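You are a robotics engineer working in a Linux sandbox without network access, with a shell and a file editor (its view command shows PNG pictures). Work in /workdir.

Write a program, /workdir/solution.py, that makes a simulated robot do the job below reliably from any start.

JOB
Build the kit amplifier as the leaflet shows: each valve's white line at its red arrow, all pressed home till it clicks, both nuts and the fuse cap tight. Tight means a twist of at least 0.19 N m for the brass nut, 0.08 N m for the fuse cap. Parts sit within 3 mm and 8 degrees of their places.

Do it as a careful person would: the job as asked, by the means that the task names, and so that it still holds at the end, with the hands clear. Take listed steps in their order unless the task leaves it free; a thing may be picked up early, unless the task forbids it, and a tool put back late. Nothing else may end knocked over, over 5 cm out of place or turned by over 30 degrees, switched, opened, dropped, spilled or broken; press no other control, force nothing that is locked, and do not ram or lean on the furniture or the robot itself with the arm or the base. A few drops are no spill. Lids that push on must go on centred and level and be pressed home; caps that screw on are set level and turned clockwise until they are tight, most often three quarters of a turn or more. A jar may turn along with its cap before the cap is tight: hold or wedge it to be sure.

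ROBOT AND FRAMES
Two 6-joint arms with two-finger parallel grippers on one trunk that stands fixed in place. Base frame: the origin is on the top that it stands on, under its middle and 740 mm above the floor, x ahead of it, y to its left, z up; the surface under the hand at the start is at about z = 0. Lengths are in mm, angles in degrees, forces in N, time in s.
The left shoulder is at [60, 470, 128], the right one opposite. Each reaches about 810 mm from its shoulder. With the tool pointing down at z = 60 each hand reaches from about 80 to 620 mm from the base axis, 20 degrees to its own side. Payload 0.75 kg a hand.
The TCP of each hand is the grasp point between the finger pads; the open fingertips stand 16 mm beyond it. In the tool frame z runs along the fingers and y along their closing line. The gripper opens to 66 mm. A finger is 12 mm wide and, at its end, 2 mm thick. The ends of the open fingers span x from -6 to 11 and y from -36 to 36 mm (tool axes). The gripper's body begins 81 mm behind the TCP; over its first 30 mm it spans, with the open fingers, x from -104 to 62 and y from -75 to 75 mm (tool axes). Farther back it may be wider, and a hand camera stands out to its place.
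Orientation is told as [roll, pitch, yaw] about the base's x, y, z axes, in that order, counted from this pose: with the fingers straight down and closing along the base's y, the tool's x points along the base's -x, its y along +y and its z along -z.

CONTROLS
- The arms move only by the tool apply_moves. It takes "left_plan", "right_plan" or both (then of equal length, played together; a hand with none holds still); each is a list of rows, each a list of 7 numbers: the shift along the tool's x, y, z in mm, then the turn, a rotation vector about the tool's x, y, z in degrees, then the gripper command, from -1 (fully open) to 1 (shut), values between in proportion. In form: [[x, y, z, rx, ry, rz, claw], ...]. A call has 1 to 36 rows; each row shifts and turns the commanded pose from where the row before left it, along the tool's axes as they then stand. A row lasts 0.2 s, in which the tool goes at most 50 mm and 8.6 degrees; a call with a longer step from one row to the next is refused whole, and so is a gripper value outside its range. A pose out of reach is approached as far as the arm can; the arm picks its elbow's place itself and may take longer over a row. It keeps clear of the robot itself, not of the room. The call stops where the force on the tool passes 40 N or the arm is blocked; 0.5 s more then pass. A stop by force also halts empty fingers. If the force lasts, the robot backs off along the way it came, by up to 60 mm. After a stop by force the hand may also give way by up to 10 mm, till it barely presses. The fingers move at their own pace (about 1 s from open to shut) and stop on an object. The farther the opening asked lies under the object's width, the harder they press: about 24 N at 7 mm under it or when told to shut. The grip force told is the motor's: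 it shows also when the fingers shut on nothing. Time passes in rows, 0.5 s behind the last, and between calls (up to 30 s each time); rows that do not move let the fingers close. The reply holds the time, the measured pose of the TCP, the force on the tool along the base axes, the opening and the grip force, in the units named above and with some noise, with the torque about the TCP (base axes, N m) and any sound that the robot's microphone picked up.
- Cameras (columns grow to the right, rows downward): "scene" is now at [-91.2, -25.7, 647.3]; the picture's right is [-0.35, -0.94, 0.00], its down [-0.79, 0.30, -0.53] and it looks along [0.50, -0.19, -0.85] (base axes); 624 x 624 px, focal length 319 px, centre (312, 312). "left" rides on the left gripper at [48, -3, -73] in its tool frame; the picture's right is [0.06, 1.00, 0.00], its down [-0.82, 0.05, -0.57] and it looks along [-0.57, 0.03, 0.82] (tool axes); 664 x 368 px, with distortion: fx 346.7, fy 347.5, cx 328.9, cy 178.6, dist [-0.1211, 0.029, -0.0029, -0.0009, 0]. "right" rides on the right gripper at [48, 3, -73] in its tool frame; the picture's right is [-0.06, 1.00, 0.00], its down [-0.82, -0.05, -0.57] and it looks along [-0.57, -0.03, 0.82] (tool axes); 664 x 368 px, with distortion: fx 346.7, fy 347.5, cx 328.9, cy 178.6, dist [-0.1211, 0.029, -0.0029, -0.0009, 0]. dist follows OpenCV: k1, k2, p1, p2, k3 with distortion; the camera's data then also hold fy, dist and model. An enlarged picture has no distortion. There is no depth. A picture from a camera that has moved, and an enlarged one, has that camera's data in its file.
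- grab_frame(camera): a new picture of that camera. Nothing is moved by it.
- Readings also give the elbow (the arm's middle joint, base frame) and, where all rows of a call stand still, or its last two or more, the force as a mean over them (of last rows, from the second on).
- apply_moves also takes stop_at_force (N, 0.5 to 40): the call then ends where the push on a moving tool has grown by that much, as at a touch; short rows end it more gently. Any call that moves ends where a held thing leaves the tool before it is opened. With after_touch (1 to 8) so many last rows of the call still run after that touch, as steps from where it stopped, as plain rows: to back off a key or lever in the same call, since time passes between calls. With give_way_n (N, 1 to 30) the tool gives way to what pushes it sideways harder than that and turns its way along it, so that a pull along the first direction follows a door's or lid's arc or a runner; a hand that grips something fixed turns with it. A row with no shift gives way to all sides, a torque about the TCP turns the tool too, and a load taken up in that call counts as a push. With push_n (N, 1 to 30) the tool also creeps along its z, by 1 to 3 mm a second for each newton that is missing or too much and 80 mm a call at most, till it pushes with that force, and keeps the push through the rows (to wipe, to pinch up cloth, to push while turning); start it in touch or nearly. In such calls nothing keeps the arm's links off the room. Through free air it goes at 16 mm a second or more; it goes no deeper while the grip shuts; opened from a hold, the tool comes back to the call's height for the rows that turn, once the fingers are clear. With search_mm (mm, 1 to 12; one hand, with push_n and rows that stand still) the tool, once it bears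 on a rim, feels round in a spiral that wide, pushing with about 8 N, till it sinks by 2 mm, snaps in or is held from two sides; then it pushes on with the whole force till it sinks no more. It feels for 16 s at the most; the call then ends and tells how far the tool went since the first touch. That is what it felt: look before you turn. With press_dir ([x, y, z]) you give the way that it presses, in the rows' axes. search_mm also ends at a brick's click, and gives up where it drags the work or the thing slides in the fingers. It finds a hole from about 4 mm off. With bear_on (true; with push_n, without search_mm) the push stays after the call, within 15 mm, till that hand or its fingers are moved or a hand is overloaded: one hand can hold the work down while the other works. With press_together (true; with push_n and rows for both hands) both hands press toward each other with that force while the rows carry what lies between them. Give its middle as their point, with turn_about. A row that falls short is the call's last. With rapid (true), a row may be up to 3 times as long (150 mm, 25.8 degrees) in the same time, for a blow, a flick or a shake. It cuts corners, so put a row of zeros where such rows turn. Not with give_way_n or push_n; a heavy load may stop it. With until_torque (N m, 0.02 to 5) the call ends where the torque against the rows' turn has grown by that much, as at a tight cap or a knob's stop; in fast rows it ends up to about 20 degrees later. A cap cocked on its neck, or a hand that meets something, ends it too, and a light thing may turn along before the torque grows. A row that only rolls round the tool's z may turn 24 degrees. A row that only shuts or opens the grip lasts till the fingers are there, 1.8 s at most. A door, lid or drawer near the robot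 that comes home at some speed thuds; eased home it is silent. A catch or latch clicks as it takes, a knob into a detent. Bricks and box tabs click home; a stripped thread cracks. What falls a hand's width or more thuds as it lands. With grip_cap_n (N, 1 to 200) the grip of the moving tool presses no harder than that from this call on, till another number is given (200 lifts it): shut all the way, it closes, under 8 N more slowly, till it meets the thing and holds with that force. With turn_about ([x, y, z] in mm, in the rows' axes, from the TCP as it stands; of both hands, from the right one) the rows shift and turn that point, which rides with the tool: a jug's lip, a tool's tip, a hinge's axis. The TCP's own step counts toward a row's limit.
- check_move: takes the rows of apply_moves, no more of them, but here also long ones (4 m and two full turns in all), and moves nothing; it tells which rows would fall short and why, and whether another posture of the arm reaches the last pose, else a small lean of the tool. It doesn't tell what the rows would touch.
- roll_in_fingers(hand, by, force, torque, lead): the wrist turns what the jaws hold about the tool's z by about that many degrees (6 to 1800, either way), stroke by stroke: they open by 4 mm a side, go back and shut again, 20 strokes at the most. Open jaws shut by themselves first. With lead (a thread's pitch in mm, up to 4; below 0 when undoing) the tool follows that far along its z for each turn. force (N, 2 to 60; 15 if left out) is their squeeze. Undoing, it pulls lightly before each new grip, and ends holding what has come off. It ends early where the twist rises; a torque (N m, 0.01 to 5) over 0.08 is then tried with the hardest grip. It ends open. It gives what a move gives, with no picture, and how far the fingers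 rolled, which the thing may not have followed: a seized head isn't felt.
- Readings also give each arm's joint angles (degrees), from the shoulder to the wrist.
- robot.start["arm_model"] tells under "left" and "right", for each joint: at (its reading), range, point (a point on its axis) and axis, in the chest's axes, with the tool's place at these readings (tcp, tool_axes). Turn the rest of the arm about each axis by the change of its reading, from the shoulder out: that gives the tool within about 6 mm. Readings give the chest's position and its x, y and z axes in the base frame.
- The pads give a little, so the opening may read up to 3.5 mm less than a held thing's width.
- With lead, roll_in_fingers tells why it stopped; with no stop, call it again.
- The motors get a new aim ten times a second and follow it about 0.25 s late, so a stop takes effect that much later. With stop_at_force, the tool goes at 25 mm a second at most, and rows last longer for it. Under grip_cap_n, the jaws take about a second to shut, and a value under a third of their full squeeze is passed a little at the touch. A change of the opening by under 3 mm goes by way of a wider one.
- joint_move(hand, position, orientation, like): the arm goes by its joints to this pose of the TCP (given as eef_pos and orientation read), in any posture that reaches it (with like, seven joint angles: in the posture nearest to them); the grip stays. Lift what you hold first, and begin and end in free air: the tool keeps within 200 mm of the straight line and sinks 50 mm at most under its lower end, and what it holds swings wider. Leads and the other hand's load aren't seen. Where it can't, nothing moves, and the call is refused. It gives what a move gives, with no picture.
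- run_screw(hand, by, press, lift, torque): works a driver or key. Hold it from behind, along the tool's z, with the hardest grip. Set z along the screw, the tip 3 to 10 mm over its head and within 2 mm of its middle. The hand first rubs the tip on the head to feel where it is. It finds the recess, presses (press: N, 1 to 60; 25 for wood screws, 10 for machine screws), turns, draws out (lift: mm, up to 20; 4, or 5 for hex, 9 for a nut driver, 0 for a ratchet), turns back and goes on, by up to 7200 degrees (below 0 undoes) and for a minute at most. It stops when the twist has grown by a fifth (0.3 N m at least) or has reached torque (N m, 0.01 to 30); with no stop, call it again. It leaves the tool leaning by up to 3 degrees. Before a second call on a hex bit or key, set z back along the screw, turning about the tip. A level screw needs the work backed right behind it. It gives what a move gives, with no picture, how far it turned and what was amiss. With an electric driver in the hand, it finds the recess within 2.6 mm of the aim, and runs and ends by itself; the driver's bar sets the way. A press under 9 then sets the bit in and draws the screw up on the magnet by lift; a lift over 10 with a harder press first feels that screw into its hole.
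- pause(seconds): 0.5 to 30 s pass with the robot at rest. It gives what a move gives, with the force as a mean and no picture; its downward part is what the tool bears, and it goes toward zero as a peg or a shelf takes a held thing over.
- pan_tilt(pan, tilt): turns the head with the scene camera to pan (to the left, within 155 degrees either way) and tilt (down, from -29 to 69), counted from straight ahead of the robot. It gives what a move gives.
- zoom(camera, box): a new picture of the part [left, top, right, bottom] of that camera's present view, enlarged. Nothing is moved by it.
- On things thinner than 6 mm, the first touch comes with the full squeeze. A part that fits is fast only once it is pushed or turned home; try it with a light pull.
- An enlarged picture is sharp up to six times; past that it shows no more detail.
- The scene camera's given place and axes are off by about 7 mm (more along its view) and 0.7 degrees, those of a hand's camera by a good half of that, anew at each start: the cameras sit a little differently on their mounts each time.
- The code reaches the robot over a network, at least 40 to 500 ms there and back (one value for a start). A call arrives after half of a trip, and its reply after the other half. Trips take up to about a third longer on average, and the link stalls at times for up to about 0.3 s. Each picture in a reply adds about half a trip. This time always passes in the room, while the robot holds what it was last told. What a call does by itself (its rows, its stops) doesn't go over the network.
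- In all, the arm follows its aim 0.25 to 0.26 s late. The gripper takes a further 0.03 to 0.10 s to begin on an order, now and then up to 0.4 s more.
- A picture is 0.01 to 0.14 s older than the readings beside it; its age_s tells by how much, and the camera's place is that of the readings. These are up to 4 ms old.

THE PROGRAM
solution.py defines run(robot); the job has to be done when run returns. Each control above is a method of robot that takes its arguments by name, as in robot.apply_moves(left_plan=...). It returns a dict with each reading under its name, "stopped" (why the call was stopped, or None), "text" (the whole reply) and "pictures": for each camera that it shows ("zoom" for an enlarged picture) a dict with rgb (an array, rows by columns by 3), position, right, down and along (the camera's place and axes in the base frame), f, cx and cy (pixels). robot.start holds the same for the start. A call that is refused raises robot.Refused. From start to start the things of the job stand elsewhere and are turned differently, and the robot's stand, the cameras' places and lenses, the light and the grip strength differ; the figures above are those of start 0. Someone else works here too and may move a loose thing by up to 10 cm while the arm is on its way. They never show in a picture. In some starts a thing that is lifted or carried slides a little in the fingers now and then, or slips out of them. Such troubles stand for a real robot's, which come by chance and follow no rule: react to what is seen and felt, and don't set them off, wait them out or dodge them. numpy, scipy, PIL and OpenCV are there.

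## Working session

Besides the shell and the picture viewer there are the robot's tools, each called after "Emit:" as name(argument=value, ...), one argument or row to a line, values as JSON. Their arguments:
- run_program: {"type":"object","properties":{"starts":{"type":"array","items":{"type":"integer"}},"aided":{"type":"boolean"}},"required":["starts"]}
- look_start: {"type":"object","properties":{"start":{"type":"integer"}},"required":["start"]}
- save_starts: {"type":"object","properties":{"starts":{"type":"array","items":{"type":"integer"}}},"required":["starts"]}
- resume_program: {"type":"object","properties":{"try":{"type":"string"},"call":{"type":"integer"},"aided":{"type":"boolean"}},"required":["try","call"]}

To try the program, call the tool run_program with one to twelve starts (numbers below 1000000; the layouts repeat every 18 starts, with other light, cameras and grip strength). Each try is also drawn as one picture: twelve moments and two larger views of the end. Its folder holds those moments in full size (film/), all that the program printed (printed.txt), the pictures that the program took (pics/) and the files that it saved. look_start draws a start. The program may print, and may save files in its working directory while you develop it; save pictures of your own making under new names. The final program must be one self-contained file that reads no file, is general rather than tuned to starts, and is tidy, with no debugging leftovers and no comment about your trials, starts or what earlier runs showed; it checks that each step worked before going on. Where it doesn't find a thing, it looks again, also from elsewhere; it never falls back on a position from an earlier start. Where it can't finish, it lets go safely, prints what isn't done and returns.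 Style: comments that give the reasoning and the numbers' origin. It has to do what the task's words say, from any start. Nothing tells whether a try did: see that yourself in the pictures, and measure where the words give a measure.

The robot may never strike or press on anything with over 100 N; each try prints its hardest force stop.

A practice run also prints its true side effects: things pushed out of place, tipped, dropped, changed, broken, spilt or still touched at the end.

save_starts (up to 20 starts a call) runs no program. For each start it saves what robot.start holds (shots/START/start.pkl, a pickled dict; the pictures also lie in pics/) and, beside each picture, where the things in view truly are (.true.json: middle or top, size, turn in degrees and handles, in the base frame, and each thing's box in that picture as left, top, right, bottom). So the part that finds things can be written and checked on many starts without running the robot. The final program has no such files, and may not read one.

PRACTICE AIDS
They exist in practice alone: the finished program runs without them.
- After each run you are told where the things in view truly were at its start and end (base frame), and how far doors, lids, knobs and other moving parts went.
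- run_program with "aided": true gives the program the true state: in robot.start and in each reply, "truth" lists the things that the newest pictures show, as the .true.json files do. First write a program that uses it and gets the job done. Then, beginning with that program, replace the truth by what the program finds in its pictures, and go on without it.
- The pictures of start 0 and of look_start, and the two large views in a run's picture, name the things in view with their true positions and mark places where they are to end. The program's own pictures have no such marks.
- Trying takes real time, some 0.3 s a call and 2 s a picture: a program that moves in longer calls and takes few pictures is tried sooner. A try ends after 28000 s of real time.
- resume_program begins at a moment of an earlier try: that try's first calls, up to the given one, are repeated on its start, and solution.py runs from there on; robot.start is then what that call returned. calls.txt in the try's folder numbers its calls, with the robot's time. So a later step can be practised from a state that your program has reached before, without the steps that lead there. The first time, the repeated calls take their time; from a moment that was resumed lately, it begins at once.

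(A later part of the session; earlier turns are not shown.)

```bash
cd /workdir && cat dev/hooks.py; cat tmp/st.py; cat dev/sl.sh; cat dev/pv.py; ls runs | tail -15; free -m; df -h /workdir | tail -1
```

```text
import pickle, time, traceback, sys, os, inspect
np.set_printoptions(precision=1, suppress=True, linewidth=220)
START=int(os.getcwd().split('start')[-1]) if 'start' in os.path.basename(os.getcwd()) else -1
LOG=open('log.txt','w')
def log(*a): print('%6.1f'%SPY.t,'#%d'%SPY.n,*a,file=LOG,flush=True)
TN={TRANSFORMER:'output transformer',CAPACITOR:'plug-in capacitor'}
class Spy:
    """dev only: logs every call"""
    def __init__(s, robot):
        s._r=robot; s.start=robot.start; s.Refused=robot.Refused; s.log=[]; s.n=0; s.truth=robot.start.get('truth') or []; s.t=0; s.pics=[]; s.bench=None
    def __getattr__(s, name):
        def call(**kw):
            try: r=getattr(s._r,name)(**kw)
            except s.Refused as e: log('REFUSED',name,str(e)[:200]); raise
            s.n+=1; s.t=r.get('t',s.t)
            if r.get('pictures'): s.truth=r.get('truth') or []
            s.log.append(dict(n=s.n,name=name,kw=kw,by=[f.f_code.co_name for f in frames()][:7],r={k:v for k,v in r.items() if k not in('pictures','truth','text')}))
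            extra=[l.split('; the commanded')[0] for l in r['text'].split('\n') if not l.startswith(('t:','left_','right_','chest','head pan','left joints','right joints','taken')) and 'it has an f' not in l and l.strip()]
            extra=[l for l in extra if not l.startswith('stops so far')]
            if extra and name not in('grab_frame','zoom') and 'every row' not in extra[0]: log('      [%s]'%name,' | '.join(extra))
            return r
        return call
def frames():
    f=sys._getframe(2)
    while f: yield f; f=f.f_back
def true_of(kind,near):
    c=[t for t in SPY.truth if t['name']==TN.get(kind,kind.name)]
    t=min(c,key=lambda t:length(np.array(t['centre'])-near),default=None)
    return t if t and length(np.array(t['centre'])-near)<120 else None
def world():
    """true frame -> my frame, by the chassis"""
    c=[t for t in SPY.truth if 'chassis' in t['name']]
    if c: SPY.W=SPY.bench.chassis@inverse(shift(*c[0]['centre'][:2])@turn(2,c[0]['yaw']))
    return getattr(SPY,'W',np.eye(4))
def vs_truth(kind,pose):
    W=world(); c=put(pose,kind.middle); t=true_of(kind,put(inverse(W),c))
    if not t: return 'no truth'
    return 'true-mine %s yaw %.0f tilt %s z %s'%(put(W,t['centre'])-c,wrap(t['yaw']+heading(W[:,0])-heading(pose[:,0])),t.get('tilt'),t.get('foot_top_z'))
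def hook(cls,name,before=None,after=None):
    f=getattr(cls,name)
    def g(self,*a,**k):
        x=before(self,*a,**k) if before else None
        r=f(self,*a,**k)
        if after: after(self,r,x,*a,**k)
        return r
    g.__code__=g.__code__.replace(co_name='_'); setattr(cls,name,g)
def keep_view(b,v,x,pic,cam):
    by=[f.f_code.co_name for f in frames() if f.f_code.co_name not in('_','look','close_look')]
    SPY.pics.append(dict(n=SPY.n,t=SPY.t,p={**{k:q for k,q in pic.items() if k!='rgb'},'png':cv2.imencode('.webp',pic['rgb'],[cv2.IMWRITE_WEBP_QUALITY,95])[1]},cam=cam,pose=v.pose,tag=by[0],by=by[:4],chassis=b.chassis,tool={a.name:(a.pose,a.width) for a in b.arms},truth=SPY.truth,
        parts=[(KINDS.index(p.kind),p.pose,p in b.mounted) for p in b.parts()]))
hook(Bench,'view',after=keep_view)
def looked(h,r,x,part,pose,spread,reach,camera=None):
    v,seen=r; p=SPY.pics[-1]; p.update(kind=KINDS.index(part.kind),guess=pose,spread=spread,seen=seen.pose,score=seen.score)
    d=untwist(inverse(h.arm.pose)@seen.pose@shift(*part.kind.middle))[:3]-untwist(inverse(h.arm.pose)@pose@shift(*part.kind.middle))[:3]
    log('   look',p['tag'],'%.2f'%seen.score,'moved(tool)',d,'turn %.1f'%angle(pose[:3,2],seen.pose[:3,2]),'w',h.arm.width,vs_truth(part.kind,seen.pose))
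hook(Handler,'close_look',after=looked)
hook(Bench,'fit_chassis',before=lambda b,*a,**k:b.chassis,after=lambda b,f,x,v,*a,**k:log('   chassis',v.camera,'sup %.2f hits %d'%(f.support,f.hits),untwist(inverse(x)@f.pose),'' if f.sound else 'UNSOUND',a,k.get('learn','')))
hook(Handler,'pick',before=lambda h,p,g,o:log('PICK',p.kind.name,h.arm.name,'at',p.centre,'lean %.0f'%lean(p.pose),'tilt %.0f'%angle(g[:3,2],-EZ),'open',o,'score %.2f'%p.score))
hook(Handler,'set_down',before=lambda h,p:(log('SET DOWN',p[:3,3]),h.arm.load)[1],after=lambda h,r,p,pose:h.close_look(p,p.pose,ENLARGED*np.array([6,6,.5,.2,.2,.1]),8) if EXTRA else None)
def mounted(h,r,p,place):
    if not r: return log('   SWUNG')
    h.bench.parts(); log('   mounted',vs_truth(p.kind,p.pose),'likeness %.2f'%likeness([LASTVIEW[0]],p.kind,p.pose,h.bench.solids(p)))
LASTVIEW=[None]; hook(Bench,'look',after=lambda b,v,x,*a,**k:LASTVIEW.__setitem__(0,v))
hook(Handler,'mount',before=lambda h,pl:(log('MOUNT',pl.kind.name,pl.seat[:2,3]),h.arm.load)[1],after=mounted)
SEAT=[None]
def state(a,tag):
    r=a.reply; n=a.name
    log('    ',tag,untwist(inverse(SEAT[0])@a.pose@a.hold) if a.load and SEAT[0] is not None else '','F',r.get(n+'_mean force',r[n+'_wrist_force']),r[n+'_moment'],'w',a.width,'' if a.synced else 'unsynced')
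hook(Handler,'insert',before=lambda h,s,pl,m:SEAT.__setitem__(0,s),after=lambda h,r,x,s,pl,m:(log('   inserted',r,h.arm.sounds[-3:],'tool lean %.0f'%angle(h.arm.pose[:3,2],-EZ)),SEAT.__setitem__(0,None)))
DIP=[None]
def settled(a,r,x,goal,within,point=(0,0,0),way=EZ):
    m=put(a.pose,point)-put(goal,point); DIP[0]=m-way*m[2]/way[2]
hook(Arm,'settle',after=settled)
hook(Arm,'dip',before=lambda a,*x,**k:SPY.n,after=lambda a,r,n,*x,**k:state(a,'dip(%d) %.1f miss %s'%(SPY.n-n,r,DIP[0][:2])))
hook(Arm,'follow',after=lambda a,r,x,*p,**k:state(a,'wring') if 'wring' in [f.f_code.co_name for f in frames()][:3] else None)
hook(Arm,'nudge_down',after=lambda a,r,x,d:state(a,'nudge %.1f'%d))
hook(Handler,'check_hold',before=lambda h:h.arm.hold,after=lambda h,r,x:log('   hold',untwist(h.arm.hold@inverse(x)),vs_truth(h.arm.load.kind,h.held)) if h.arm.hold is not x else None)
hook(Handler,'lower',after=lambda h,r,x,p,ht,st:state(h.arm,'lower %.0f'%ht))
hook(Arm,'press',after=lambda a,r,x,f,*aa,**k:state(a,'press %d %s'%(f,k or '')))
hook(Handler,'find_line',after=lambda h,r,x:log('   line',h.arm.load.marked))
_agreed=agreed_line
def agreed_line(c):
    r=_agreed(c); log('     contrast max %.0f at %d ->'%(np.nanmax(c[-1]),np.nanargmax(c[-1])) if np.isfinite(c[-1]).any() else 'nan',r); return r
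hook(Handler,'press_home',before=lambda h,p,g:log('PRESS HOME',p.kind.name,h.arm.name),after=lambda h,r,x,p,g:log('   pressed %.1f'%r,h.arm.sounds[-3:]))
WINDS=[]
hook(Arm,'wind',after=lambda a,r,x,c:WINDS.append(r))
def stroked(h,r,x,p,g,span,tq):
    log('    stroke from %d gone %d aim %.2f'%(p.turned,r[0],tq),'w %.1f->%.1f'%(x[1],h.arm.width),'g',h.arm.reply[h.arm.name+'_gripper_force'],'drift',(h.arm.pose@inverse(g)-x[0])[:3,3],' '.join('%d'%round(100*w) for w in WINDS)); WINDS.clear()
hook(Handler,'stroke',before=lambda h,p,g,*a:(h.arm.pose@inverse(g),h.arm.width),after=stroked)
hook(Arm,'permits',after=lambda a,r,x,*p:None if r and len(p)==2 else log('    permits',r,'r %.0f z %.0f lean %.0f'%(length((p[-2][:3,3]-a.shoulder)[:2]),p[-2][2,3],angle(p[-2][:3,2],-EZ))))
hook(Handler,'tighten',before=lambda h,p,g,s,o:log('TIGHTEN',p.kind.name,h.arm.name,'span',s,'open',o,'tilt %.0f'%angle(g[:3,2],-EZ)),after=lambda h,r,x,p,*a:(h.bench.parts(),h.bench.look(h.arm.name),log('   tightened',vs_truth(p.kind,p.pose))) if EXTRA else None)
hook(Bench,'survey',before=lambda b:log('SURVEY'),after=lambda b,r,x:log('   missing',[k.name for k in b.missing()],'racks',len(b.racks),'leaflets',len(b.leaflets),'fallen',[p.kind.name for p in b.loose if not p.upright],'min score %.2f'%min([p.score for p in b.loose]+[1])))
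hook(Bench,'search',before=lambda b,k:log('SEARCH',k.name))
hook(Job,'recover',before=lambda j,s:log('RECOVER'))
def snapshot():
    b=SPY.bench
    if b is None or b.mosaic is None: return
    st=dict(x=b.calibration.x,anchor=b.calibration.anchor,wall=b.wall,racks=[(RACKS.index(r),p) for r,p in b.racks],leaflets=b.leaflets,
        parts=[(KINDS.index(p.kind),p.pose,p in b.mounted,p.marked) for p in b.parts()],arms=[(a.q,a.width,a.hold,b.parts().index(a.load) if a.load in b.parts() else None) for a in b.arms])
    pickle.dump(st,open('state%d.pkl'%SPY.n,'wb'))
def _tr(self,*a):
    snapshot()
    log('TROUBLE',*a,[f.f_code.co_name for f in frames() if f.f_code.co_name!='_'][:5])
Trouble.__init__=_tr
hook(Bench,'__init__',after=lambda b,r,x,robot:setattr(SPY,'bench',b))
EXTRA=False; ONLY={}
_steps=steps
def steps():
    return [s for i,s in enumerate(_steps()) if i in ONLY.get(START,range(99))]
_run=run
def run(robot):
    global SPY
    SPY=Spy(robot); T=time.time(); C=time.process_time()
    try: _run(SPY)
    except Exception: traceback.print_exc(file=sys.stdout); traceback.print_exc(file=LOG)
    try:
        b=SPY.bench; b.look('scene',put(b.chassis,rectangle(-150,150,-95,95,80,30)[:,:3]),30)
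        for p in b.mounted: log('END',p.kind.name,vs_truth(p.kind,b.chassis@p.seat))
    except Exception: traceback.print_exc(file=LOG)
    pickle.dump(SPY.log,open('calls.pkl','wb')); pickle.dump(SPY.pics,open('pics.pkl','wb')); import resource; print('real %.0f cpu %.0f sim %.0f calls %d began %s rss %d'%(time.time()-T,time.process_time()-C,SPY.t,SPY.n,time.strftime('%H:%M',time.gmtime(T)),resource.getrusage(resource.RUSAGE_SELF).ru_maxrss//1024))
"""bench from a stateN.pkl"""
import sys; sys.path[:0]=['/workdir/dev','/workdir/tmp']
from p1 import *
from pv import load,pview,render
def from_state(run,n):
    st=pickle.load(open('/workdir/runs/%s/state%d.pkl'%(run,n),'rb')); lay=int(run.split('start')[1])%18
    b=mkbench(18+lay); b.calibration.x=st['x']; b.calibration.anchor=st['anchor']; b.wall=st['wall']; b.racks=[(RACKS[i],p) for i,p in st['racks']]; b.leaflets=st['leaflets']
    b.loose,b.mounted,allp=[],[],[]
    for k,pose,m,marked in st['parts']:
        p=Part(KINDS[k],pose); p.marked=marked; allp.append(p)
        if m: p.seat=inverse(b.chassis)@pose; b.mounted.append(p)
        else: b.loose.append(p)
    for a,(q,w,hold,i) in zip(b.arms,st['arms']): a.q,a.width,a.hold,a.load=q,w,hold,None if i is None else allp[i]
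    return b
#!/bin/bash
# sl.sh RUN FROM TO : log lines by call number
awk -v a=$2 -v b=$3 '{n=substr($2,2)+0} n>=a && n<=b' /workdir/runs/$1/log.txt | grep -vE "chassis (left|right|scene) sup 0.[5-9]" | sed -E 's/ +/ /g; s/moved\(tool\)/mv/; s/true-mine/tm/; s/^ ?[0-9.]+ //; s/\[apply_moves\] //; s/the (left|right) tool went since the first touch/went/; s/stopped in row [0-9]+ \((left|right) hand\)://' | cut -c1-${4:-150}
"""pv.py RUN n n n : montage of logged pictures with the fits drawn"""
import sys; sys.path[:0]=['/workdir/dev']
from data import *
def load(run): return pickle.load(open('/workdir/runs/%s/pics.pkl'%run,'rb'))
def pview(p):
    pic=dict(p['p']); pic['rgb']=cv2.imdecode(pic['png'],1); v=mkview(pic,p['cam'],p['pose'])
    for name,(pose,w) in p['tool'].items():
        if p['cam'] in('scene',name):
            for h in hand_pieces(w)[:None if p['cam']=='scene' else 4]: v.cover(put(pose,corners(h)))
    return v
def render(p,dots=True):
    v=pview(p); img=v.rgb.copy()
    if dots:
        cs,_=cv2.findContours(v.covered,cv2.RETR_LIST,cv2.CHAIN_APPROX_SIMPLE); cv2.drawContours(img,cs,-1,(0,120,255),1)
        if 'seen' in p:
            k=KINDS[p['kind']]
            for pose,col in((p['guess'],(255,0,255)),(p['seen'],(0,255,0))):
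                px,_=in_picture(v,moved(pose,k.outline(put(inverse(pose),v.eye))))
                for q in px[v.shows(px,0)]: cv2.circle(img,tuple(map(int,q.round())),1,col,-1)
        else: img=draw(v,moved(p['chassis'],chassis_outline(put(inverse(p['chassis']),v.eye))),img)
    cv2.putText(img,'%d %s'%(p['n'],p['tag']),(5,15),0,.5,(255,255,0),1); return img
if __name__=='__main__':
    P=load(sys.argv[1]); dots=not os.environ.get('RAW'); ims=[render([p for p in P if p['n']==int(n)][-1],dots) for n in sys.argv[2:]]
    mont(ims,'/workdir/tmp/v.png',min(len(ims),int(os.environ.get('COLS',2))),float(os.environ.get('SC',1)))
024_start123
024_start90
024_start91
024_start96
024_start97
025_start126
025_start127
025_start133
025_start135
025_start137
025_start139
025_start140
025_start141
025_start142
025_start143
               total        used        free      shared  buff/cache   available
Mem:            3987         374        3281          13         564        3612
Swap:              0           0           0
/dev/vda        252G  7.0G   75G   9% /
```

```bash
cd /workdir && for s in 137 139 141; do echo == $s; grep -n "TROUBLE" runs/025_start$s/log.txt | cut -c1-150 | head -20; done; echo; for s in 127 133 135 139 140 141 142; do echo == $s; grep END runs/025_start$s/log.txt | sed -E 's/ +/ /g' | cut -d' ' -f4- | cut -c1-90 | tr '\n' ';' | cut -c1-1500; echo; done
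```

```text
== 137
126: 735.0 #457 TROUBLE the capacitor stands askew ['confirm', 'mount', 'dropping', 'deliver', 'advance']
345:1365.7 #806 TROUBLE the fuse cap is not where it was seen ['locate', 'pick', 'deliver', 'advance', 'build']
352:1391.0 #820 TROUBLE the fuse cap is not where it was seen ['locate', 'pick', 'deliver', 'advance', 'build']
359:1415.4 #834 TROUBLE the fuse cap is not where it was seen ['locate', 'pick', 'deliver', 'advance', 'build']
366:1444.3 #848 TROUBLE the fuse cap is not where it was seen ['locate', 'pick', 'deliver', 'advance', 'build']
373:1465.1 #862 TROUBLE the fuse cap is not where it was seen ['locate', 'pick', 'deliver', 'advance', 'build']
380:1492.6 #876 TROUBLE the fuse cap is not where it was seen ['locate', 'pick', 'deliver', 'advance', 'build']
387:1514.5 #890 TROUBLE the fuse cap is not where it was seen ['locate', 'pick', 'deliver', 'advance', 'build']
394:1533.8 #904 TROUBLE the fuse cap is not where it was seen ['locate', 'pick', 'deliver', 'advance', 'build']
401:1558.0 #918 TROUBLE the fuse cap is not where it was seen ['locate', 'pick', 'deliver', 'advance', 'build']
408:1585.0 #932 TROUBLE the fuse cap is not where it was seen ['locate', 'pick', 'deliver', 'advance', 'build']
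415:1612.5 #946 TROUBLE the fuse cap is not where it was seen ['locate', 'pick', 'deliver', 'advance', 'build']
422:1631.0 #960 TROUBLE the fuse cap is not where it was seen ['locate', 'pick', 'deliver', 'advance', 'build']
== 139
32: 169.4 #72 TROUBLE stopped in row 9 (left hand): the held thing left the tool; the commanded pose is now the measured one ['follow', 'travel', 'set
145: 905.0 #516 TROUBLE stopped in row 19 (left hand): the held thing left the tool; the commanded pose is now the measured one ['follow', 'travel', '
179:1057.6 #584 TROUBLE the capacitor stands askew ['confirm', 'mount', 'dropping', 'deliver', 'advance']
== 141
30: 161.1 #70 TROUBLE the transformer is not where it was seen ['locate', 'pick', 'deliver', 'advance', 'build']
133: 832.7 #493 TROUBLE the capacitor stands askew ['confirm', 'mount', 'dropping', 'deliver', 'advance']

== 127
transformer true-mine [ 0.6 0. -0. ] yaw -122 tilt 0 z [50.0, 94.0];transformer true-mine [-0.5 0.9 0. ] yaw 106 tilt 0 z [50.0, 94.0];brass nut true-mine [ 0.6 0. -0.3] yaw 1 tilt 0 z [94.0, 107.0];brass nut true-mine [-0.5 -0.1 -0.3] yaw 100 tilt 0 z [94.0, 107.0];capacitor true-mine [0.3 0.1 0.5] yaw 155 tilt 0 z [51.0, 109.0];capacitor true-mine [0. 0.2 0.5] yaw 84 tilt 0 z [51.0, 109.0];rectifier valve true-mine [0. 0.3 0.5] yaw -0 tilt 0 z [51.0, 153.0];small valve true-mine [ 0.2 -0.1 1. ] yaw -1 tilt 0 z [51.0, 108.0];small valve true-mine [0.5 0.2 1. ] yaw -0 tilt 0 z [51.0, 108.0];valve shield true-mine [ 0.5 0.2 -0. ] yaw -21 tilt 0 z [50.0, 98.0];valve shield true-mine [ 0.2 -0.1 -0. ] yaw -67 tilt 0 z [50.0, 98.0];power valve true-mine [-0.3 0.5 1. ] yaw -1 tilt 0 z [51.0, 146.0];power valve true-mine [0.9 0.1 1. ] yaw -1 tilt 0 z [51.0, 146.0];fuse true-mine [-0.2 0.9 -0. ] yaw -19 tilt 0 z [54.0, 86.0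];fuse cap true-mine [-0.2 -0.1 -0. ] yaw 82 tilt 0 z [60.0, 90.0];lamp lens no truth;pointer knob no truth;pointer knob no truth;

== 133
transformer true-mine [ 1. -1. -0.] yaw 51 tilt 0 z [50.0, 94.0];transformer true-mine [ 1. -0. 0.] yaw -159 tilt 0 z [50.0, 94.0];brass nut true-mine [ 1. -0. -0.3] yaw 13 tilt 0 z [94.0, 107.0];brass nut true-mine [ 0. 0. -0.3] yaw -1 tilt 0 z [94.0, 107.0];capacitor true-mine [-0. -0. 0.5] yaw 135 tilt 0 z [51.0, 109.0];capacitor true-mine [ 1. -0. 0.5] yaw 75 tilt 0 z [51.0, 109.0];rectifier valve true-mine [-0. -0. 0.5] yaw -2 tilt 0 z [51.0, 153.0];small valve true-mine [-0. -0. 1.] yaw 1 tilt 0 z [51.0, 108.0];small valve true-mine [ 1. -0. 1.] yaw -0 tilt 0 z [51.0, 108.0];valve shield true-mine [ 0. -0. 0.] yaw 66 tilt 0 z [50.0, 98.0];valve shield true-mine [ 1. -0. 0.] yaw 44 tilt 0 z [50.0, 98.0];power valve true-mine [-0. -0. 1.] yaw -1 tilt 0 z [51.0, 146.0];power valve true-mine [ 1. -0. 1.] yaw -0 tilt 0 z [51.0, 146.0];fuse no truth;fuse cap true-mine [-0. 0. 0.] yaw -35 tilt 0 z [60.0, 90.0];lamp lens no truth;pointer knob true-mine [ -0.1 -60. 0.6] yaw 3 tilt 0 z [53.0, 72.0];pointer knob true-mine [-0. -0. 0.6] yaw 3 tilt 0 z [53.0, 72.0];

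== 135
transformer true-mine [0. 1. 0.] yaw 31 tilt 0 z [50.0, 94.0];transformer true-mine [ 0. -0. 0.] yaw -81 tilt 0 z [50.0, 94.0];brass nut true-mine [ 0. 0. -0.3] yaw -141 tilt 0 z [94.0, 107.0];brass nut true-mine [ 0. 0. -0.3] yaw 15 tilt 0 z [94.0, 107.0];capacitor true-mine [-0. -0. 1.5] yaw 52 tilt 1 z [52.0, 110.0];capacitor true-mine [-0. -1. 1.5] yaw -35 tilt 3 z [51.0, 111.0];rectifier valve true-mine [-0. -0. 0.5] yaw 1 tilt 0 z [51.0, 153.0];small valve true-mine [-0. -0. 1.] yaw 1 tilt 0 z [51.0, 108.0];small valve true-mine [-0. -0. 1.] yaw -0 tilt 0 z [51.0, 108.0];valve shield true-mine [0. 0. 0.] yaw -179 tilt 0 z [50.0, 98.0];valve shield true-mine [ 0. -0. 0.] yaw 6 tilt 0 z [50.0, 98.0];power valve true-mine [-0. -0. 1.] yaw 1 tilt 0 z [51.0, 146.0];power valve true-mine [-0. -0. 1.] yaw -0 tilt 0 z [51.0, 146.0];fuse no truth;fuse cap true-mine [ 0. 0. -0.5] yaw -133 tilt 0 z [61.0, 91.0];lamp lens no truth;pointer knob true-mine [-0. -0. 0.6] yaw -1 tilt 0 z [53.0, 72.0];pointer knob true-mine [ 0.3 60. 0.7] yaw -1 tilt 0 z [53.0, 72.0];

== 139
transformer true-mine [ 1. -0.9 0. ] yaw 60 tilt 0 z [50.0, 94.0];transformer true-mine [ 0.2 0.8 -0. ] yaw 99 tilt 0 z [50.0, 94.0];brass nut true-mine [ 1. 0.1 -0.3] yaw 9 tilt 0 z [94.0, 107.0];brass nut true-mine [ 0.2 -0.2 -0.3] yaw 58 tilt 0 z [94.0, 107.0];capacitor true-mine [ 0.3 -0.3 0.5] yaw 118 tilt 0 z [51.0, 109.0];capacitor true-mine [ 0.9 -1.2 0.5] yaw 137 tilt 1 z [51.0, 110.0];rectifier valve true-mine [0.1 0.1 0.5] yaw 0 tilt 0 z [51.0, 153.0];small valve true-mine [0.2 0.4 1. ] yaw 0 tilt 0 z [51.0, 108.0];small valve true-mine [-0.2 0.5 1. ] yaw 0 tilt 0 z [51.0, 108.0];valve shield true-mine [ 0.2 0.4 -0. ] yaw 29 tilt 0 z [50.0, 98.0];valve shield true-mine [-0.2 0.5 -0. ] yaw -180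 tilt 0 z [50.0, 98.0];power valve true-mine [-0.3 0.5 1. ] yaw -1 tilt 0 z [51.0, 146.0];power valve true-mine [ 0.2 -0.2 1. ] yaw 0 tilt 0 z [51.0, 146.0];fuse no truth;fuse cap true-mine [-0.1 0.4 -0.1] yaw -18 tilt 0 z [60.0, 90.0];lamp lens no truth;pointer knob true-mine [0.5 0.5 0.6] yaw -2 tilt 0 z [53.0, 72.0];pointer knob true-mine [-2.7 60.4 0.6] yaw -2 tilt 0 z [53.0, 72.0];

== 140
transformer true-mine [1. 1. 0.] yaw -105 tilt 0 z [50.0, 94.0];transformer true-mine [ 0. -0. 0.] yaw -75 tilt 0 z [50.0, 94.0];brass nut true-mine [ 0. 0. -0.3] yaw -29 tilt 0 z [94.0, 107.0];brass nut true-mine [ 0. 0. -0.3] yaw -161 tilt 0 z [94.0, 107.0];capacitor true-mine [-0. -0. 0.5] yaw 70 tilt 1 z [51.0, 109.0];capacitor true-mine [ 1. -1. 0.5] yaw 37 tilt 2 z [51.0, 110.0];rectifier valve true-mine [-0. -0. 0.5] yaw -0 tilt 0 z [51.0, 153.0];small valve true-mine [-0. -0. 1.] yaw -0 tilt 0 z [51.0, 108.0];small valve true-mine [-0. -0. 1.] yaw -0 tilt 0 z [51.0, 108.0];valve shield true-mine [ 0. -0. 0.] yaw 100 tilt 0 z [50.0, 98.0];valve shield true-mine [ 0. -0. 0.] yaw 19 tilt 0 z [50.0, 98.0];power valve true-mine [-0. -0. 1.] yaw -0 tilt 0 z [51.0, 146.0];power valve true-mine [-0. -0. 1.] yaw -1 tilt 0 z [51.0, 146.0];fuse no truth;fuse cap true-mine [ 0. 0. -0.1] yaw 155 tilt 0 z [60.0, 90.0];lamp lens no truth;pointer knob true-mine [ 0.6 -60. 0.6] yaw -6 tilt 0 z [53.0, 72.0];pointer knob true-mine [-0. -0. 0.6] yaw -6 tilt 0 z [53.0, 72.0];

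== 141
transformer true-mine [-1. 0. 0.] yaw 153 tilt 0 z [50.0, 94.0];transformer true-mine [1. 1. 0.] yaw -114 tilt 0 z [50.0, 94.0];brass nut true-mine [-1. 1. -0.3] yaw 16 tilt 0 z [94.0, 107.0];brass nut true-mine [ 0. 1. -0.3] yaw -91 tilt 0 z [94.0, 107.0];capacitor true-mine [-1. 1. 0.5] yaw 151 tilt 1 z [51.0, 109.0];capacitor true-mine [ 0. -0. 0.5] yaw -156 tilt 1 z [51.0, 110.0];rectifier valve true-mine [0. 1. 0.5] yaw 0 tilt 0 z [51.0, 153.0];small valve true-mine [ 0. -0. 1.] yaw 0 tilt 0 z [51.0, 108.0];small valve true-mine [-1. 0. 1.] yaw 1 tilt 0 z [51.0, 108.0];valve shield true-mine [ 0. -0. 0.] yaw -171 tilt 0 z [50.0, 98.0];valve shield true-mine [-1. 0. 0.] yaw 130 tilt 0 z [50.0, 98.0];power valve true-mine [ 0. -0. 1.] yaw 0 tilt 0 z [51.0, 146.0];power valve true-mine [-1. 0. 1.] yaw 1 tilt 0 z [51.0, 146.0];fuse no truth;fuse cap true-mine [0. 0. 0.] yaw 49 tilt 0 z [60.0, 90.0];lamp lens no truth;pointer knob true-mine [-1. 0. 0.7] yaw -4 tilt 0 z [53.0, 72.0];pointer knob true-mine [-0.9 60. 0.7] yaw -4 tilt 0 z [53.0, 72.0];

== 142
transformer true-mine [0.9 0.1 0. ] yaw 126 tilt 0 z [50.0, 94.0];transformer true-mine [ 1. -1. -0.] yaw 28 tilt 0 z [50.0, 94.0];brass nut true-mine [-0.1 1.1 -0.3] yaw -131 tilt 0 z [94.0, 107.0];brass nut true-mine [ 0. -0. -0.3] yaw -50 tilt 0 z [94.0, 107.0];capacitor true-mine [-0.2 1.2 0.5] yaw -117 tilt 1 z [51.0, 110.0];capacitor true-mine [0.9 0.9 1.5] yaw 61 tilt 2 z [51.0, 111.0];rectifier valve true-mine [0. 0. 0.5] yaw -1 tilt 0 z [51.0, 153.0];small valve true-mine [0.3 0.8 1. ] yaw -0 tilt 0 z [51.0, 108.0];small valve true-mine [0.3 0.2 1. ] yaw -1 tilt 0 z [51.0, 108.0];valve shield true-mine [0.3 0.8 0. ] yaw 27 tilt 0 z [50.0, 98.0];valve shield true-mine [0.3 0.2 0. ] yaw 175 tilt 0 z [50.0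, 98.0];power valve true-mine [0.4 0.5 1. ] yaw -0 tilt 0 z [51.0, 146.0];power valve true-mine [ 0.5 -0.5 1. ] yaw -0 tilt 0 z [51.0, 146.0];fuse no truth;fuse cap true-mine [-0.6 -0. -0. ] yaw -123 tilt 0 z [60.0, 90.0];lamp lens no truth;pointer knob true-mine [59.3 -2.1 0.7] yaw -3 tilt 0 z [53.0, 72.0];pointer knob true-mine [-0.7 0. 0.6] yaw -3 tilt 0 z [53.0, 72.0];
```

```bash
cd /workdir && cat src/40_arm.py
```

```text
# ---------------------------------------------------------------------------------------------
# The arms. Links and ranges are those of robot.start["arm_model"]; both arms are counted with
# the right arm's signs, and the joint that has no range is left out.
# ---------------------------------------------------------------------------------------------

UPPER_ARM, UPPER_ARM_BEND = np.hypot(60, 300), np.degrees(np.arctan2(60, 300))
FOREARM, WRIST_TO_TCP, OPENING = 300.0, 199.7, 66.0
TOOL_DOWN = turn(1, 180)
# Kept a few degrees inside the true ranges, and clear of the straight elbow and wrist.
JOINT_LOW = np.array([-165, -95, 24, -150, 12, -170])
JOINT_HIGH = np.array([165, 66, 168, 150, 123, 170])


def links(shoulder, q):
    """Frames at the six joints (the axes are z, y, y, z, y, z) and at the TCP."""
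    waist = shift(*shoulder) @ turn(2, q[0])
    upper = waist @ turn(1, q[1])
    elbow = upper @ shift(60, 0, 300) @ turn(1, q[2])
    forearm = elbow @ turn(2, q[3])
    wrist = forearm @ shift(z=FOREARM) @ turn(1, q[4])
    hand = wrist @ turn(2, q[5])
    return waist, upper, elbow, forearm, wrist, hand, hand @ shift(z=WRIST_TO_TCP)


def joints(shoulder, tools):
    """Joint angles for tool poses, elbow up; NaN where one is too far off."""
    wrist = tools[..., :3, 3] - WRIST_TO_TCP * tools[..., :3, 2] - shoulder
    cosine = (length(wrist) ** 2 - UPPER_ARM ** 2 - FOREARM ** 2) / (2 * UPPER_ARM * FOREARM)
    bend = np.arccos(np.where(abs(cosine) < 1, cosine, np.nan))
    waist = np.arctan2(wrist[..., 1], wrist[..., 0])
    upper = (np.arctan2(length(wrist[..., :2]), wrist[..., 2])
             - np.arctan2(FOREARM * np.sin(bend), UPPER_ARM + FOREARM * np.cos(bend)))
    # The rows of the tool's axes, turned back by the waist and by the forearm's pitch.
    x, y, z = np.moveaxis(tools[..., :3, :3], -2, 0)
    c, s = np.cos(waist)[..., None], np.sin(waist)[..., None]
    x, y = c * x + s * y, c * y - s * x
    c, s = np.cos(upper + bend)[..., None], np.sin(upper + bend)[..., None]
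    x, z = c * x - s * z, s * x + c * z
    q = [waist, upper, bend, np.arctan2(y[..., 2], x[..., 2]),
         np.arctan2(np.hypot(x[..., 2], y[..., 2]), z[..., 2]), np.arctan2(z[..., 1], -z[..., 0])]
    return np.degrees(np.stack(q, -1)) + (0, -UPPER_ARM_BEND, UPPER_ARM_BEND, 0, 0, 0)


def slack(q):
    """How far each joint hangs from its command, and how far its friction lets it trail.

    Both follow the levers of the links' weights; the factors are fitted to steps in free air.
    """
    a = np.radians([q[1] + UPPER_ARM_BEND, q[1] + q[2], q[3], q[4]])
    (upper, fore, roll, pitch), c = np.sin(a), np.cos(a)
    hand = fore * c[3] + c[1] * pitch * c[2]
    sag = (0, 1.1 * upper + 0.6 * fore + 0.1 * hand, 0.55 * fore + 0.1 * hand,
           -0.55 * fore * pitch * roll, 0.35 * (c[1] * pitch + fore * c[3] * c[2]), 0)
    band = 0.25, max(0.48 * (upper + fore + 0.67 * hand) - 0.05, 0.15), 0.45, 0.15, 0.1, 0.22
    return np.array(sag), np.array(band)


class Calibration:
    """A Kalman filter for all that the readings get wrong.

    For each arm: six joint offsets, its camera's seat (a twist) and the give of its three
    pitch joints under their own weight. Then the scene camera's seat and the chassis's pose.
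    Every picture of the chassis ties them together.
    """

    ARM = {"left": slice(0, 15), "right": slice(15, 30)}
    SEAT = {"left": slice(6, 12), "right": slice(21, 27), "scene": slice(30, 36)}
    CHASSIS = slice(36, 42)

    def __init__(self):
        arm = [1.5, 1.5, 1.5, 2.5, 2.5, 2.5] + [3] * 3 + [0.4] * 3 + [0.4] * 3
        self.x = np.zeros(42)
        self.covariance = np.diag(np.array(arm * 2 + [6, 6, 9] + [0.6] * 3 + [1] * 6) ** 2)
        self.anchor = np.eye(4)
        self.arms = {}

    def free_chassis(self, rough):
        """Forgets where the chassis was; it still stands flat on the table."""
        self.anchor = rough
        self.x[self.CHASSIS] = 0
        self.covariance[self.CHASSIS] = self.covariance[:, self.CHASSIS] = 0
        self.covariance[self.CHASSIS, self.CHASSIS] = np.diag(
            np.array([20, 20, 0.5, 0.03, 0.03, 4]) ** 2)

    def loosen_chassis(self):
        """Allows for the chassis having slid by a millimetre or two."""
        self.covariance[self.CHASSIS, self.CHASSIS] += np.diag([1.5, 1.5, 0, 0, 0, 0.5]) ** 2

    def chassis(self, x=None):
        return self.anchor @ twist((self.x if x is None else x)[self.CHASSIS])

    def offsets(self, name, q, x=None):
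        """True minus read joint angles. The give follows the lever of the links beyond."""
        own = (self.x if x is None else x)[self.ARM[name]]
        upper, fore, hand = np.sin(np.radians(np.cumsum(q[[1, 2, 4]]) + (UPPER_ARM_BEND, 0, 0)))
        return own[:6] + (0, own[12] * (upper + 0.6 * fore + 0.2 * hand),
                          own[13] * (fore + 0.3 * hand), 0, own[14] * hand, 0)

    def camera(self, view, x=None):
        x = self.x if x is None else x
        seat = twist(x[self.SEAT[view.camera]])
        if view.camera == "scene":
            return view.stated @ seat
        arm = self.arms[view.camera]
        q = view.joints + self.offsets(arm.name, view.joints, x)
        return links(arm.shoulder, q)[-1] @ arm.mount @ seat

    def apparent(self, view):
        """How the chassis's apparent pose in a view depends on the state, and its covariance."""
        back = inverse(self.chassis()) @ self.camera(view)
        _, slopes = derivative(
            lambda x: untwist(back @ inverse(self.camera(view, x)) @ self.chassis(x)), self.x)
        # What no constant explains, about the camera: 0.25 mm and 0.05 degrees a picture.
        _, loose = derivative(lambda x: untwist(back @ twist(x) @ inverse(back)), np.zeros(6))
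        noise = loose @ np.diag(np.array([0.25] * 3 + [0.05] * 3) ** 2) @ loose.T
        return slopes, noise, slopes @ self.covariance @ slopes.T + noise

    def learn(self, view, fit, slopes, noise):
        """Takes in a fit that was made with the expectation from apparent() as its prior."""
        expected = slopes @ self.covariance @ slopes.T + noise
        gain = self.covariance @ slopes.T @ np.linalg.inv(expected)
        seen, before = inverse(view.pose) @ fit.pose, self.x
        for _ in range(3):
            miss = untwist(inverse(self.chassis()) @ self.camera(view) @ seen)
            self.x = before + gain @ (miss + slopes @ (self.x - before))
        self.covariance = self.covariance - gain @ (expected - fit.covariance) @ gain.T
        if view.camera != "scene":
            # Load and posture change the offsets a little, so the filter never quite freezes.
            first = self.ARM[view.camera].start
            self.covariance[range(first, first + 6), range(first, first + 6)] += 0.02 ** 2
        view.pose = self.chassis() @ inverse(seen)


def hand_pieces(width):
    """The gripper's convex pieces: two fingers, their two carriages and the body. Each is a pair
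    of rectangles (x, x, y, y, z) in the tool frame."""
    tips, roots, carriages = ([(x0, x1, s * (width / 2 + y0), s * (width / 2 + y1), z) for s in (-1, 1)]
                              for x0, x1, y0, y1, z in
                              ((-6, 7, 0, 2.5, 16.5), (-27, 31, 2, 21, -45), (-23, 23, 3, 24, -75)))
    body = [(-26, 26, -76, 76, -75, -102), (26, 60, -13, 13, -68, -110),
            (-112, 30, -28, 28, -97, -140), (-36, 36, -36, 36, -140, -235)]
    return np.array([*zip(tips, roots), *zip(roots, carriages),
                     *[(box[:5], box[:4] + box[5:]) for box in body]], float)


def corners(piece):
    return piece[:, [[0, 2, 4], [0, 3, 4], [1, 3, 4], [1, 2, 4]]].reshape(-1, 3)


def surface(pieces, step):
    """Points all over some pieces of the gripper, no farther apart than the step."""
    points = []
    for a, b in pieces:
        for share in np.linspace(0, 1, int(abs(b[4] - a[4]) / step) + 2):
            x0, x1, y0, y1, z = a + share * (b - a)
            x, y = np.meshgrid(np.linspace(x0, x1, int(abs(x1 - x0) / step) + 2),
                               np.linspace(y0, y1, int(abs(y1 - y0) / step) + 2))
            outer = (x == x0) | (x == x1) | (y == y0) | (y == y1) | (share == 0)
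            points.append(np.stack([x, y, 0 * x + z], -1)[outer])
    return np.vstack(points)


def finger_points(width):
    pieces = hand_pieces(width)
    return np.vstack([surface(pieces[:2], 8), surface(pieces[2:4], 16)])


BODY_POINTS = surface(hand_pieces(0)[4:], 20)


class Arm:
    """One arm, moved by true poses of its TCP."""

    def __init__(self, robot, name, calibration):
        self.robot, self.name, self.calibration = robot, name, calibration
        calibration.arms[name] = self
        model = robot.start["arm_model"][name]
        self.shoulder = np.add(robot.start["chest position"], model["point"][1])
        self.signs = np.array([model["axis"][0][2], 1, 1] * 2)[[0, 1, 2, 3, 4, 3]]
        # All that was heard, and where the hand was when a latch gave way.
        self.sounds, self.pops = [], []
        # Tool poses that the robot has turned down.
        self.barred = []
        self.read(robot.start)
        self.mount = inverse(self.stated) @ stated_pose(robot.start["pictures"][name])
        self.command = self.stated
        self.synced = False
        self.extra, self.doubt = np.zeros((6, 2)), np.tile(np.diag([0.3, 0.1]) ** 2, (6, 1, 1))
        self.claw = -1.0
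        # The part in the fingers, and its pose in the tool frame.
        self.load = self.hold = None

    def read(self, reply):
        self.reply = reply
        axes = Rotation.from_euler("xyz", reply[self.name + "_orientation"], degrees=True)
        self.stated = frame(axes.as_matrix(), reply[self.name + "_eef_pos"]) @ TOOL_DOWN
        self.q = self.joints_at(self.stated)
        self.width = reply[self.name + "_width"]
        self.sounds += [reply["heard"]] if "heard" in reply else []
        self.pops += [self.stated[:3, 3]] * (reply.get("heard") == "pop")
        return reply

    def joints_at(self, stated):
        """The joint readings are rounded to 0.1 degree, the pose is finer: use that if it can."""
        told = np.delete(self.reply[self.name + "_joint angles"], 2) * self.signs
        q = joints(self.shoulder, stated)
        return told + wrap(q - told) if q[2] > 20 else told

    def pose_at(self, q):
        return links(self.shoulder, q + self.calibration.offsets(self.name, q))[-1]

    @property
    def pose(self):
        return self.pose_at(self.q)

    def solve(self, pose):
        """Joint readings that give a true pose; None out of reach."""
        q = joints(self.shoulder, pose)
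        q = q - self.calibration.offsets(self.name, q - self.calibration.offsets(self.name, q))
        return q if (q > JOINT_LOW).all() and (q < JOINT_HIGH).all() else None

    def elbow_y(self, q):
        """How far to the right the arm sticks out: by its elbow (48 mm thick), or leaning back by
        the corner of its upper arm (35 mm)."""
        waist, upper = np.sin(np.radians(q[..., 0])), np.radians(q[..., 1])
        return self.shoulder[1] + np.minimum(
            UPPER_ARM * np.sin(upper + np.radians(UPPER_ARM_BEND)) * waist - 48,
            300 * np.sin(upper) * waist - 35)

    def reach(self, pose):
        q = self.solve(pose)
        if q is None:
            raise Trouble("out of reach")
        return q

    def play(self, commands):
        """Plays commanded joint angles, a row for each, split up where a row would be too long."""
        rows = []
        for q in commands:
            goal = links(self.shoulder, q)[-1]
            whole = untwist(inverse(self.command) @ goal)
            only_rolls = abs(whole[:5]).max() < 0.02
            count = int(max(length(whole[:3]) / 48, length(whole[3:]) / (23.9 if only_rolls else 8.4))) + 1
            for left in range(count, 0, -1):
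                step = untwist(inverse(self.command) @ goal) / left
                step[:5] *= not only_rolls
                self.command = self.command @ twist(step)
                rows.append([*map(float, step), float(self.claw)])
        for first in range(0, len(rows), 36):
            reply = self.send(rows[first:first + 36])
            if reply["stopped"]:
                break
        return reply

    def send(self, rows, **options):
        reply = self.read(self.robot.apply_moves(**{self.name + "_plan": rows}, **options))
        if reply["stopped"] or "out of reach" in reply["text"] or "push_n" in options:
            # After a stop or a guided move the robot's command is only roughly known.
            self.command, self.synced = self.stated, False
        return reply

    def sync(self):
        """joint_move takes an absolute pose, which makes the command known again. For free air."""
        if self.synced:
            return
        goal = links(self.shoulder, self.resting(self.q))[-1]
        turns = Rotation.from_matrix((goal @ TOOL_DOWN)[:3, :3]).as_euler("xyz", degrees=True)
        try:
            self.read(self.robot.joint_move(
                hand=self.name, position=goal[:3, 3].tolist(), orientation=turns.tolist(),
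                like=self.reply[self.name + "_joint angles"]))
            self.command, self.synced = goal, True
        except self.robot.Refused:
            pass

    def resting(self, q):
        """The command under which the joints stay at q."""
        return q - slack(q)[0] - self.extra[:, 0]

    def leading(self, path):
        """Commands for a run of joint angles, each just far enough ahead to make its joint slide."""
        ways = np.tanh(np.diff([self.q, *path], axis=0) / 0.06)
        return [self.resting(q) + (slack(q)[1] - self.extra[:, 1]) * way for q, way in zip(path, ways)]

    def permits(self, *poses):
        """Whether the robot would go through some poses; it keeps well off its own body."""
        path = [*map(self.solve, poses)]
        if any(q is None for q in path):
            return False
        self.sync()
        commands = self.leading([*np.linspace(self.q, path[0], 8)[1:], *path[1:]])
        goals = [self.command] + [links(self.shoulder, q)[-1] for q in commands]
        rows = [[*map(float, untwist(inverse(a) @ b)), self.claw] for a, b in zip(goals, goals[1:])]
        return "short" not in self.robot.check_move(**{self.name + "_plan": rows})["text"]

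    def follow(self, path, touching=False):
        """Runs along joint angles. The lead is taken back at the end, or the joints would creep on."""
        steps, commands = np.diff([self.q, *path], axis=0), self.leading(path)
        reply = self.play(commands + [commands[-1], self.resting(path[-1])])
        if reply["stopped"] and not touching:
            raise Trouble(reply["stopped"])
        if self.synced and not touching:
            self.learn(self.q - path[-1], np.tanh(steps[-1] / 0.06), abs(steps).sum())

    def wind(self, command):
        """Turns the hand clockwise to a command; returns the torque against that, in N m."""
        reply = self.play([command])
        if reply["stopped"]:
            raise Trouble(reply["stopped"])
        return -self.pose[:3, 2] @ reply[self.name + "_moment"]

    def learn(self, miss, way, travelled):
        """A Kalman filter for each joint: how much more it hangs and how much less it trails than
        slack() says. A joint lands within about 0.12 degree; its sag drifts as the arm travels."""
        self.doubt[:, 0, 0] += min(0.001 * travelled, 0.05)
        self.doubt[:, 1, 1] += 0.0005
        slopes = np.stack([np.ones(6), way], 1) * (abs(way) > 0.8)[:, None]
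        both = (self.doubt @ slopes[..., None])[..., 0]
        gain = both / ((both * slopes).sum(1) + 0.12 ** 2)[:, None]
        self.extra = np.clip(self.extra + gain * miss[:, None], (-3, -0.4), (3, 0.2))
        self.doubt -= gain[:, :, None] * both[:, None]

    def settle(self, goal, within, point=(0, 0, 0), way=EZ):
        """Nudges the joints till a point of the tool frame is so near to where the goal puts it.

        Errors along the way it will go on count less. The wrist joints jump by 0.3 degree when they
        break free, so they are left alone once the tool points right to 0.8 degree, and each try
        asks for less.
        """
        for nudges in range(8):
            miss = put(goal, point) - put(self.pose, point)
            askew = length(untwist(inverse(goal) @ self.pose)[3:]) > 0.8
            near = length(miss - 0.7 * (miss @ way) * way) < within + 0.12 * nudges
            if nudges == 7 or near and not askew:
                return
            if askew:
                self.follow([self.reach(goal)])
            else:
                _, slopes = derivative(
                    lambda q: put(self.pose_at(np.r_[q, self.q[3:]]), point), self.q[:3])
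                self.follow([self.q + np.r_[np.linalg.solve(slopes, miss), 0, 0, 0]])

    def dip(self, goal, point, above, below, within=0.5):
        """Lets a point of the tool frame down through where a goal puts it, from so far above to so
        far below, by the shoulder alone. Returns how far above that place it ends.

        Joints that move together get out of step by their friction, which throws the point a
        millimetre aside. One joint keeps to its arc, and drags nothing if it is held up.
        """
        q, target = self.reach(goal), put(goal, point)
        down = np.degrees(1 / length((target - self.shoulder)[:2])) * np.eye(6)[1]
        start = self.pose_at(q - above * down)
        self.line(start, 4, touching=True)
        self.settle(start, within, point, unit(put(start, point) - target))
        drop = put(self.pose, point)[2] - target[2] + below
        self.follow(np.linspace(self.q, self.q + drop * down, int(abs(drop) / 1.6) + 2)[1:], touching=True)
        return put(self.pose, point)[2] - target[2]

    @property
    def give(self):
        """How far beyond a contact the tool is asked to go to press with 6 N. The shoulder yields
        a radian to 150 N m, so the arm is four times as stiff at half the reach."""
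        return 6 * length((self.pose[:3, 3] - self.shoulder)[:2]) ** 2 / 150e3

    def nudge_down(self, depth):
        """Asks the shoulder alone for so many mm more, and half a degree for its friction; but for
        no more than it takes to press lightly."""
        reach = length((self.pose[:3, 3] - self.shoulder)[:2])
        down = min(np.degrees(depth / reach) + 0.5, np.degrees(self.give / reach)) * np.eye(6)[1]
        self.follow([self.q + share * down for share in (0.6, 0.8, 1)], touching=True)

    def undip(self, height):
        """Lifts the tool by the shoulder alone."""
        up = -np.degrees(height / length((self.pose[:3, 3] - self.shoulder)[:2])) * np.eye(6)[1]
        self.follow(np.linspace(self.q, self.q + up, int(height / 4) + 2)[1:], touching=True)

    def sweep(self, *stops):
        """Joint angles from here through the stops, one set for each row, slower at the end."""
        path, q = [], self.q
        for stop in stops:
            marks = [self.pose_at(q + (stop - q) * k / 4) for k in range(5)]
            steps = np.array([untwist(inverse(a) @ b) for a, b in zip(marks, marks[1:])])
            count = int(4 * max(length(steps[:, :3]).max() / 40, length(steps[:, 3:]).max() / 7.5)) + 1
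            path += [q + (stop - q) * (k + 1) / count for k in range(count)]
            q = stop
        before = path[-2] if len(path) > 1 else self.q
        return np.array(path[:-1] + [before + 0.7 * (q - before), q])

    def line(self, goal, step, touching=False):
        """Goes straight to a pose, by at most so many mm a row."""
        if not touching:
            self.sync()
        start = self.pose
        whole = untwist(inverse(start) @ goal)
        count = int(max(length(whole[:3]) / step, length(whole[3:]) / 6)) + 1
        self.follow([self.reach(between(start, goal, (k + 1) / count)) for k in range(count)], touching)

    def rise(self, height):
        """Lifts the command straight up from wherever a push has left it."""
        rows = int(height / 4) + 1
        self.command = lifted(self.command, height)
        return self.send([[*map(float, height / rows * self.stated[2, :3]), 0.0, 0.0, 0.0, self.claw]] * rows)

    def still(self, count):
        return [[0.0] * 6 + [self.claw]] * count

    def press(self, force, rows=6, **options):
        """Pushes straight down, however the tool leans."""
        return self.send(self.still(rows), push_n=force, press_dir=(-self.pose[2, :3]).tolist(), **options)

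    def set_opening(self, width):
        """The fingers follow during the next rows."""
        self.claw = float(np.clip(1 - 2 * width / OPENING, -1, 1))

    def jaws(self, width):
        self.set_opening(width)
        self.send(self.still(1))
```

```bash
cd /workdir && dev/sl.sh 025_start137 425 530 135 | head -75
```

```text
#427 stroke from 1897 gone 270 aim 0.33 w 23.4->23.2 g 20.6 drift [-1.3 1.4 -0.8] 11 13 11 11 14 15 16 9 12 11 12 13 7 13 11 7 16 15 10
#431 look tighten 0.71 mv [ 0.2 -0.1 -0. ] turn 0.0 w 43.2 tm [-0.3 0.6 -0.3] yaw 4 tilt 0 z [94.0, 107.0]
#434 stroke from 2167 gone 7 aim 0.33 w 23.3->23.4 g 21.1 drift [ 0.1 0.1 -0.1] 39
#436 PICK capacitor left at [337.4 305.9 29. ] lean 0 tilt 12 open 46.0 score 0.89
#439 look locate 0.76 mv [ 3.9 -1. -0.8] turn 0.0 w 46.2 tm [ 6.4 -2.4 0.3] yaw 43 tilt 0 z [0.0, 58.0]
#445 MOUNT capacitor [53. 62.]
#447 look check_hold 0.69 mv [ 0.6 0.6 -0.1] turn 0.8 w 26.8 tm [ 0.2 -0.2 -1.5] yaw 46 tilt 0 z [65.0, 124.0]
#447 hold [ 0.5 0.1 0.2 -0.5 -0.4 0. ] tm [ 0.3 0.3 -1.2] yaw 46 tilt 0 z [65.0, 124.0]
#451 dip(3) 1.3 miss [0.6 0.1] [ 0.5 0.1 9.5 0.5 -0.4 -0.2] F [-0.5, 2.0, 2.7] [0.14, 0.09, -0.01] w 26.8 
#452 wring [ 3.6 -2.6 2.7 -0.6 -0.9 -0.3] F [0.1, 0.5, 6.5] [0.25, -0.01, -0.08] w 26.8 
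#453 heard: snap
#453 wring [ 2.4 -2. 2. -1.3 -1.4 -0.8] F [-0.6, -1.5, 9.6] [0.1, -0.18, -0.07] w 26.8 
#453 inserted True ['snap'] tool lean 14
#457 look confirm 0.60 mv [-4. 0.1 1. ] turn 0.6 w 45.6 tm [-0.3 2.1 1.6] yaw -62 tilt 5 z [51.0, 112.0]
#457 TROUBLE the capacitor stands askew ['confirm', 'mount', 'dropping', 'deliver', 'advance']
#457 RECOVER
#457 SURVEY
#468 missing [] racks 3 leaflets 2 fallen ['small valve'] min score 0.48
#468 PICK capacitor right at [159.1 -69.8 79.6] lean 1 tilt 0 open 46.0 score 0.89
#470 look locate 0.72 mv [-0.8 -0.5 -0. ] turn 0.0 w 46.3 tm [-0.6 2. 1.6] yaw -62 tilt 5 z [51.0, 112.0]
#475 heard: pop
#475 MOUNT capacitor [53. 62.]
#477 look check_hold 0.53 mv [-4.5 -0.4 -0.1] turn 0.3 w 26.4 tm [-0.6 2.8 1.9] yaw -62 tilt 6 z [71.0, 132.0]
#477 hold [-2. -0.2 -0. 0.3 -5.2 0. ] tm [0. 1.9 1.9] yaw -62 tilt 6 z [71.0, 132.0]
#482 dip(4) -2.2 miss [-0.4 -0.1] [-0.2 -0.1 6. 0.4 0. -0.3] F [-0.1, -1.3, -0.9] [0.11, 0.08, 0.06] w 26.3 
#483 heard: snap
#483 wring [-1. -1. -0.7 -0. 0.1 -0.5] F [0.0, -0.5, 2.5] [-0.08, 0.14, 0.0] w 26.7 
#483 inserted True ['pop', 'snap'] tool lean 5
#487 look confirm 0.78 mv [ 2.3 -0. 0.4] turn 1.0 w 45.8 tm [ 0.5 -0.1 1.6] yaw 106 tilt 4 z [51.0, 111.0]
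#487 mounted tm [-0.8 1.8 1.5] yaw 106 tilt 4 z [51.0, 111.0] likeness 0.44
#487 PICK capacitor left at [116.1 232.5 29. ] lean 0 tilt 0 open 46.0 score 0.92
#490 look locate 0.81 mv [ 1.9 -0.1 0. ] turn 0.0 w 45.6 tm [4.3 1.3 0.3] yaw 74 tilt 0 z [0.0, 58.0]
#497 SET DOWN [ 75. -65. 0.]
#499 look check_hold 0.75 mv [-0.6 -0.6 -0. ] turn 0.5 w 26.7 tm [0.4 2.1 0.2] yaw 74 tilt 1 z [15.0, 74.0]
#499 hold [-0.7 -0.5 -0. 0.2 0.5 -0. ] tm [0.4 2.1 0.2] yaw 74 tilt 1 z [15.0, 74.0]
#504 dip(5) 0.5 miss [ 0.9 -0.5] F [-0.2, -6.3, 1.6] [0.11, -0.03, 0.07] w 26.7 
#506 PICK capacitor right at [ 76. -66.2 29. ] lean 0 tilt 0 open 46.0 score 0.92
#509 look locate 0.83 mv [0.2 2.4 0. ] turn 0.0 w 45.8 tm [0.8 0.4 0.2] yaw 73 tilt 0 z [0.0, 58.0]
#516 MOUNT capacitor [-53. 62.]
#518 look check_hold 0.74 mv [-0.5 -0.8 0.2] turn 0.5 w 26.6 tm [-0.8 0.9 1.1] yaw 73 tilt 0 z [70.0, 128.0]
#518 hold [-0.7 -0.9 0.2 -0.2 0.5 0. ] tm [-0.8 0.9 1.1] yaw 73 tilt 0 z [70.0, 128.0]
#524 dip(5) -1.9 miss [-0.4 -0.4] [ 0.7 0.2 6.3 0.4 -0.1 -0.2] F [1.6, -0.8, -0.9] [0.16, -0.01, 0.03] w 26.7 
#525 wring [ 0.6 0.2 3.2 0.2 -0.4 0.2] F [-0.3, -3.0, 2.1] [-0.04, -0.1, 0.02] w 26.7 
#526 heard: snap
#526 wring [ 0.9 0.3 -0.3 0.2 -0.3 -0. ] F [-0.6, -0.8, 3.1] [-0.16, -0.03, -0.15] w 26.7 
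#526 inserted True ['pop', 'snap', 'snap'] tool lean 1
#530 look confirm 0.81 mv [0.8 0.4 0.2] turn 0.6 w 45.6 tm [0.4 0.7 1.7] yaw 23 tilt 1 z [52.0, 110.0]
#530 mounted tm [-0.4 0.5 1.5] yaw 23 tilt 1 z [52.0, 110.0] likeness 0.78
#530 PICK rectifier valve right at [ 397.9 -402.8 57. ] lean 0 tilt 0 open 44.0 score 0.66
```

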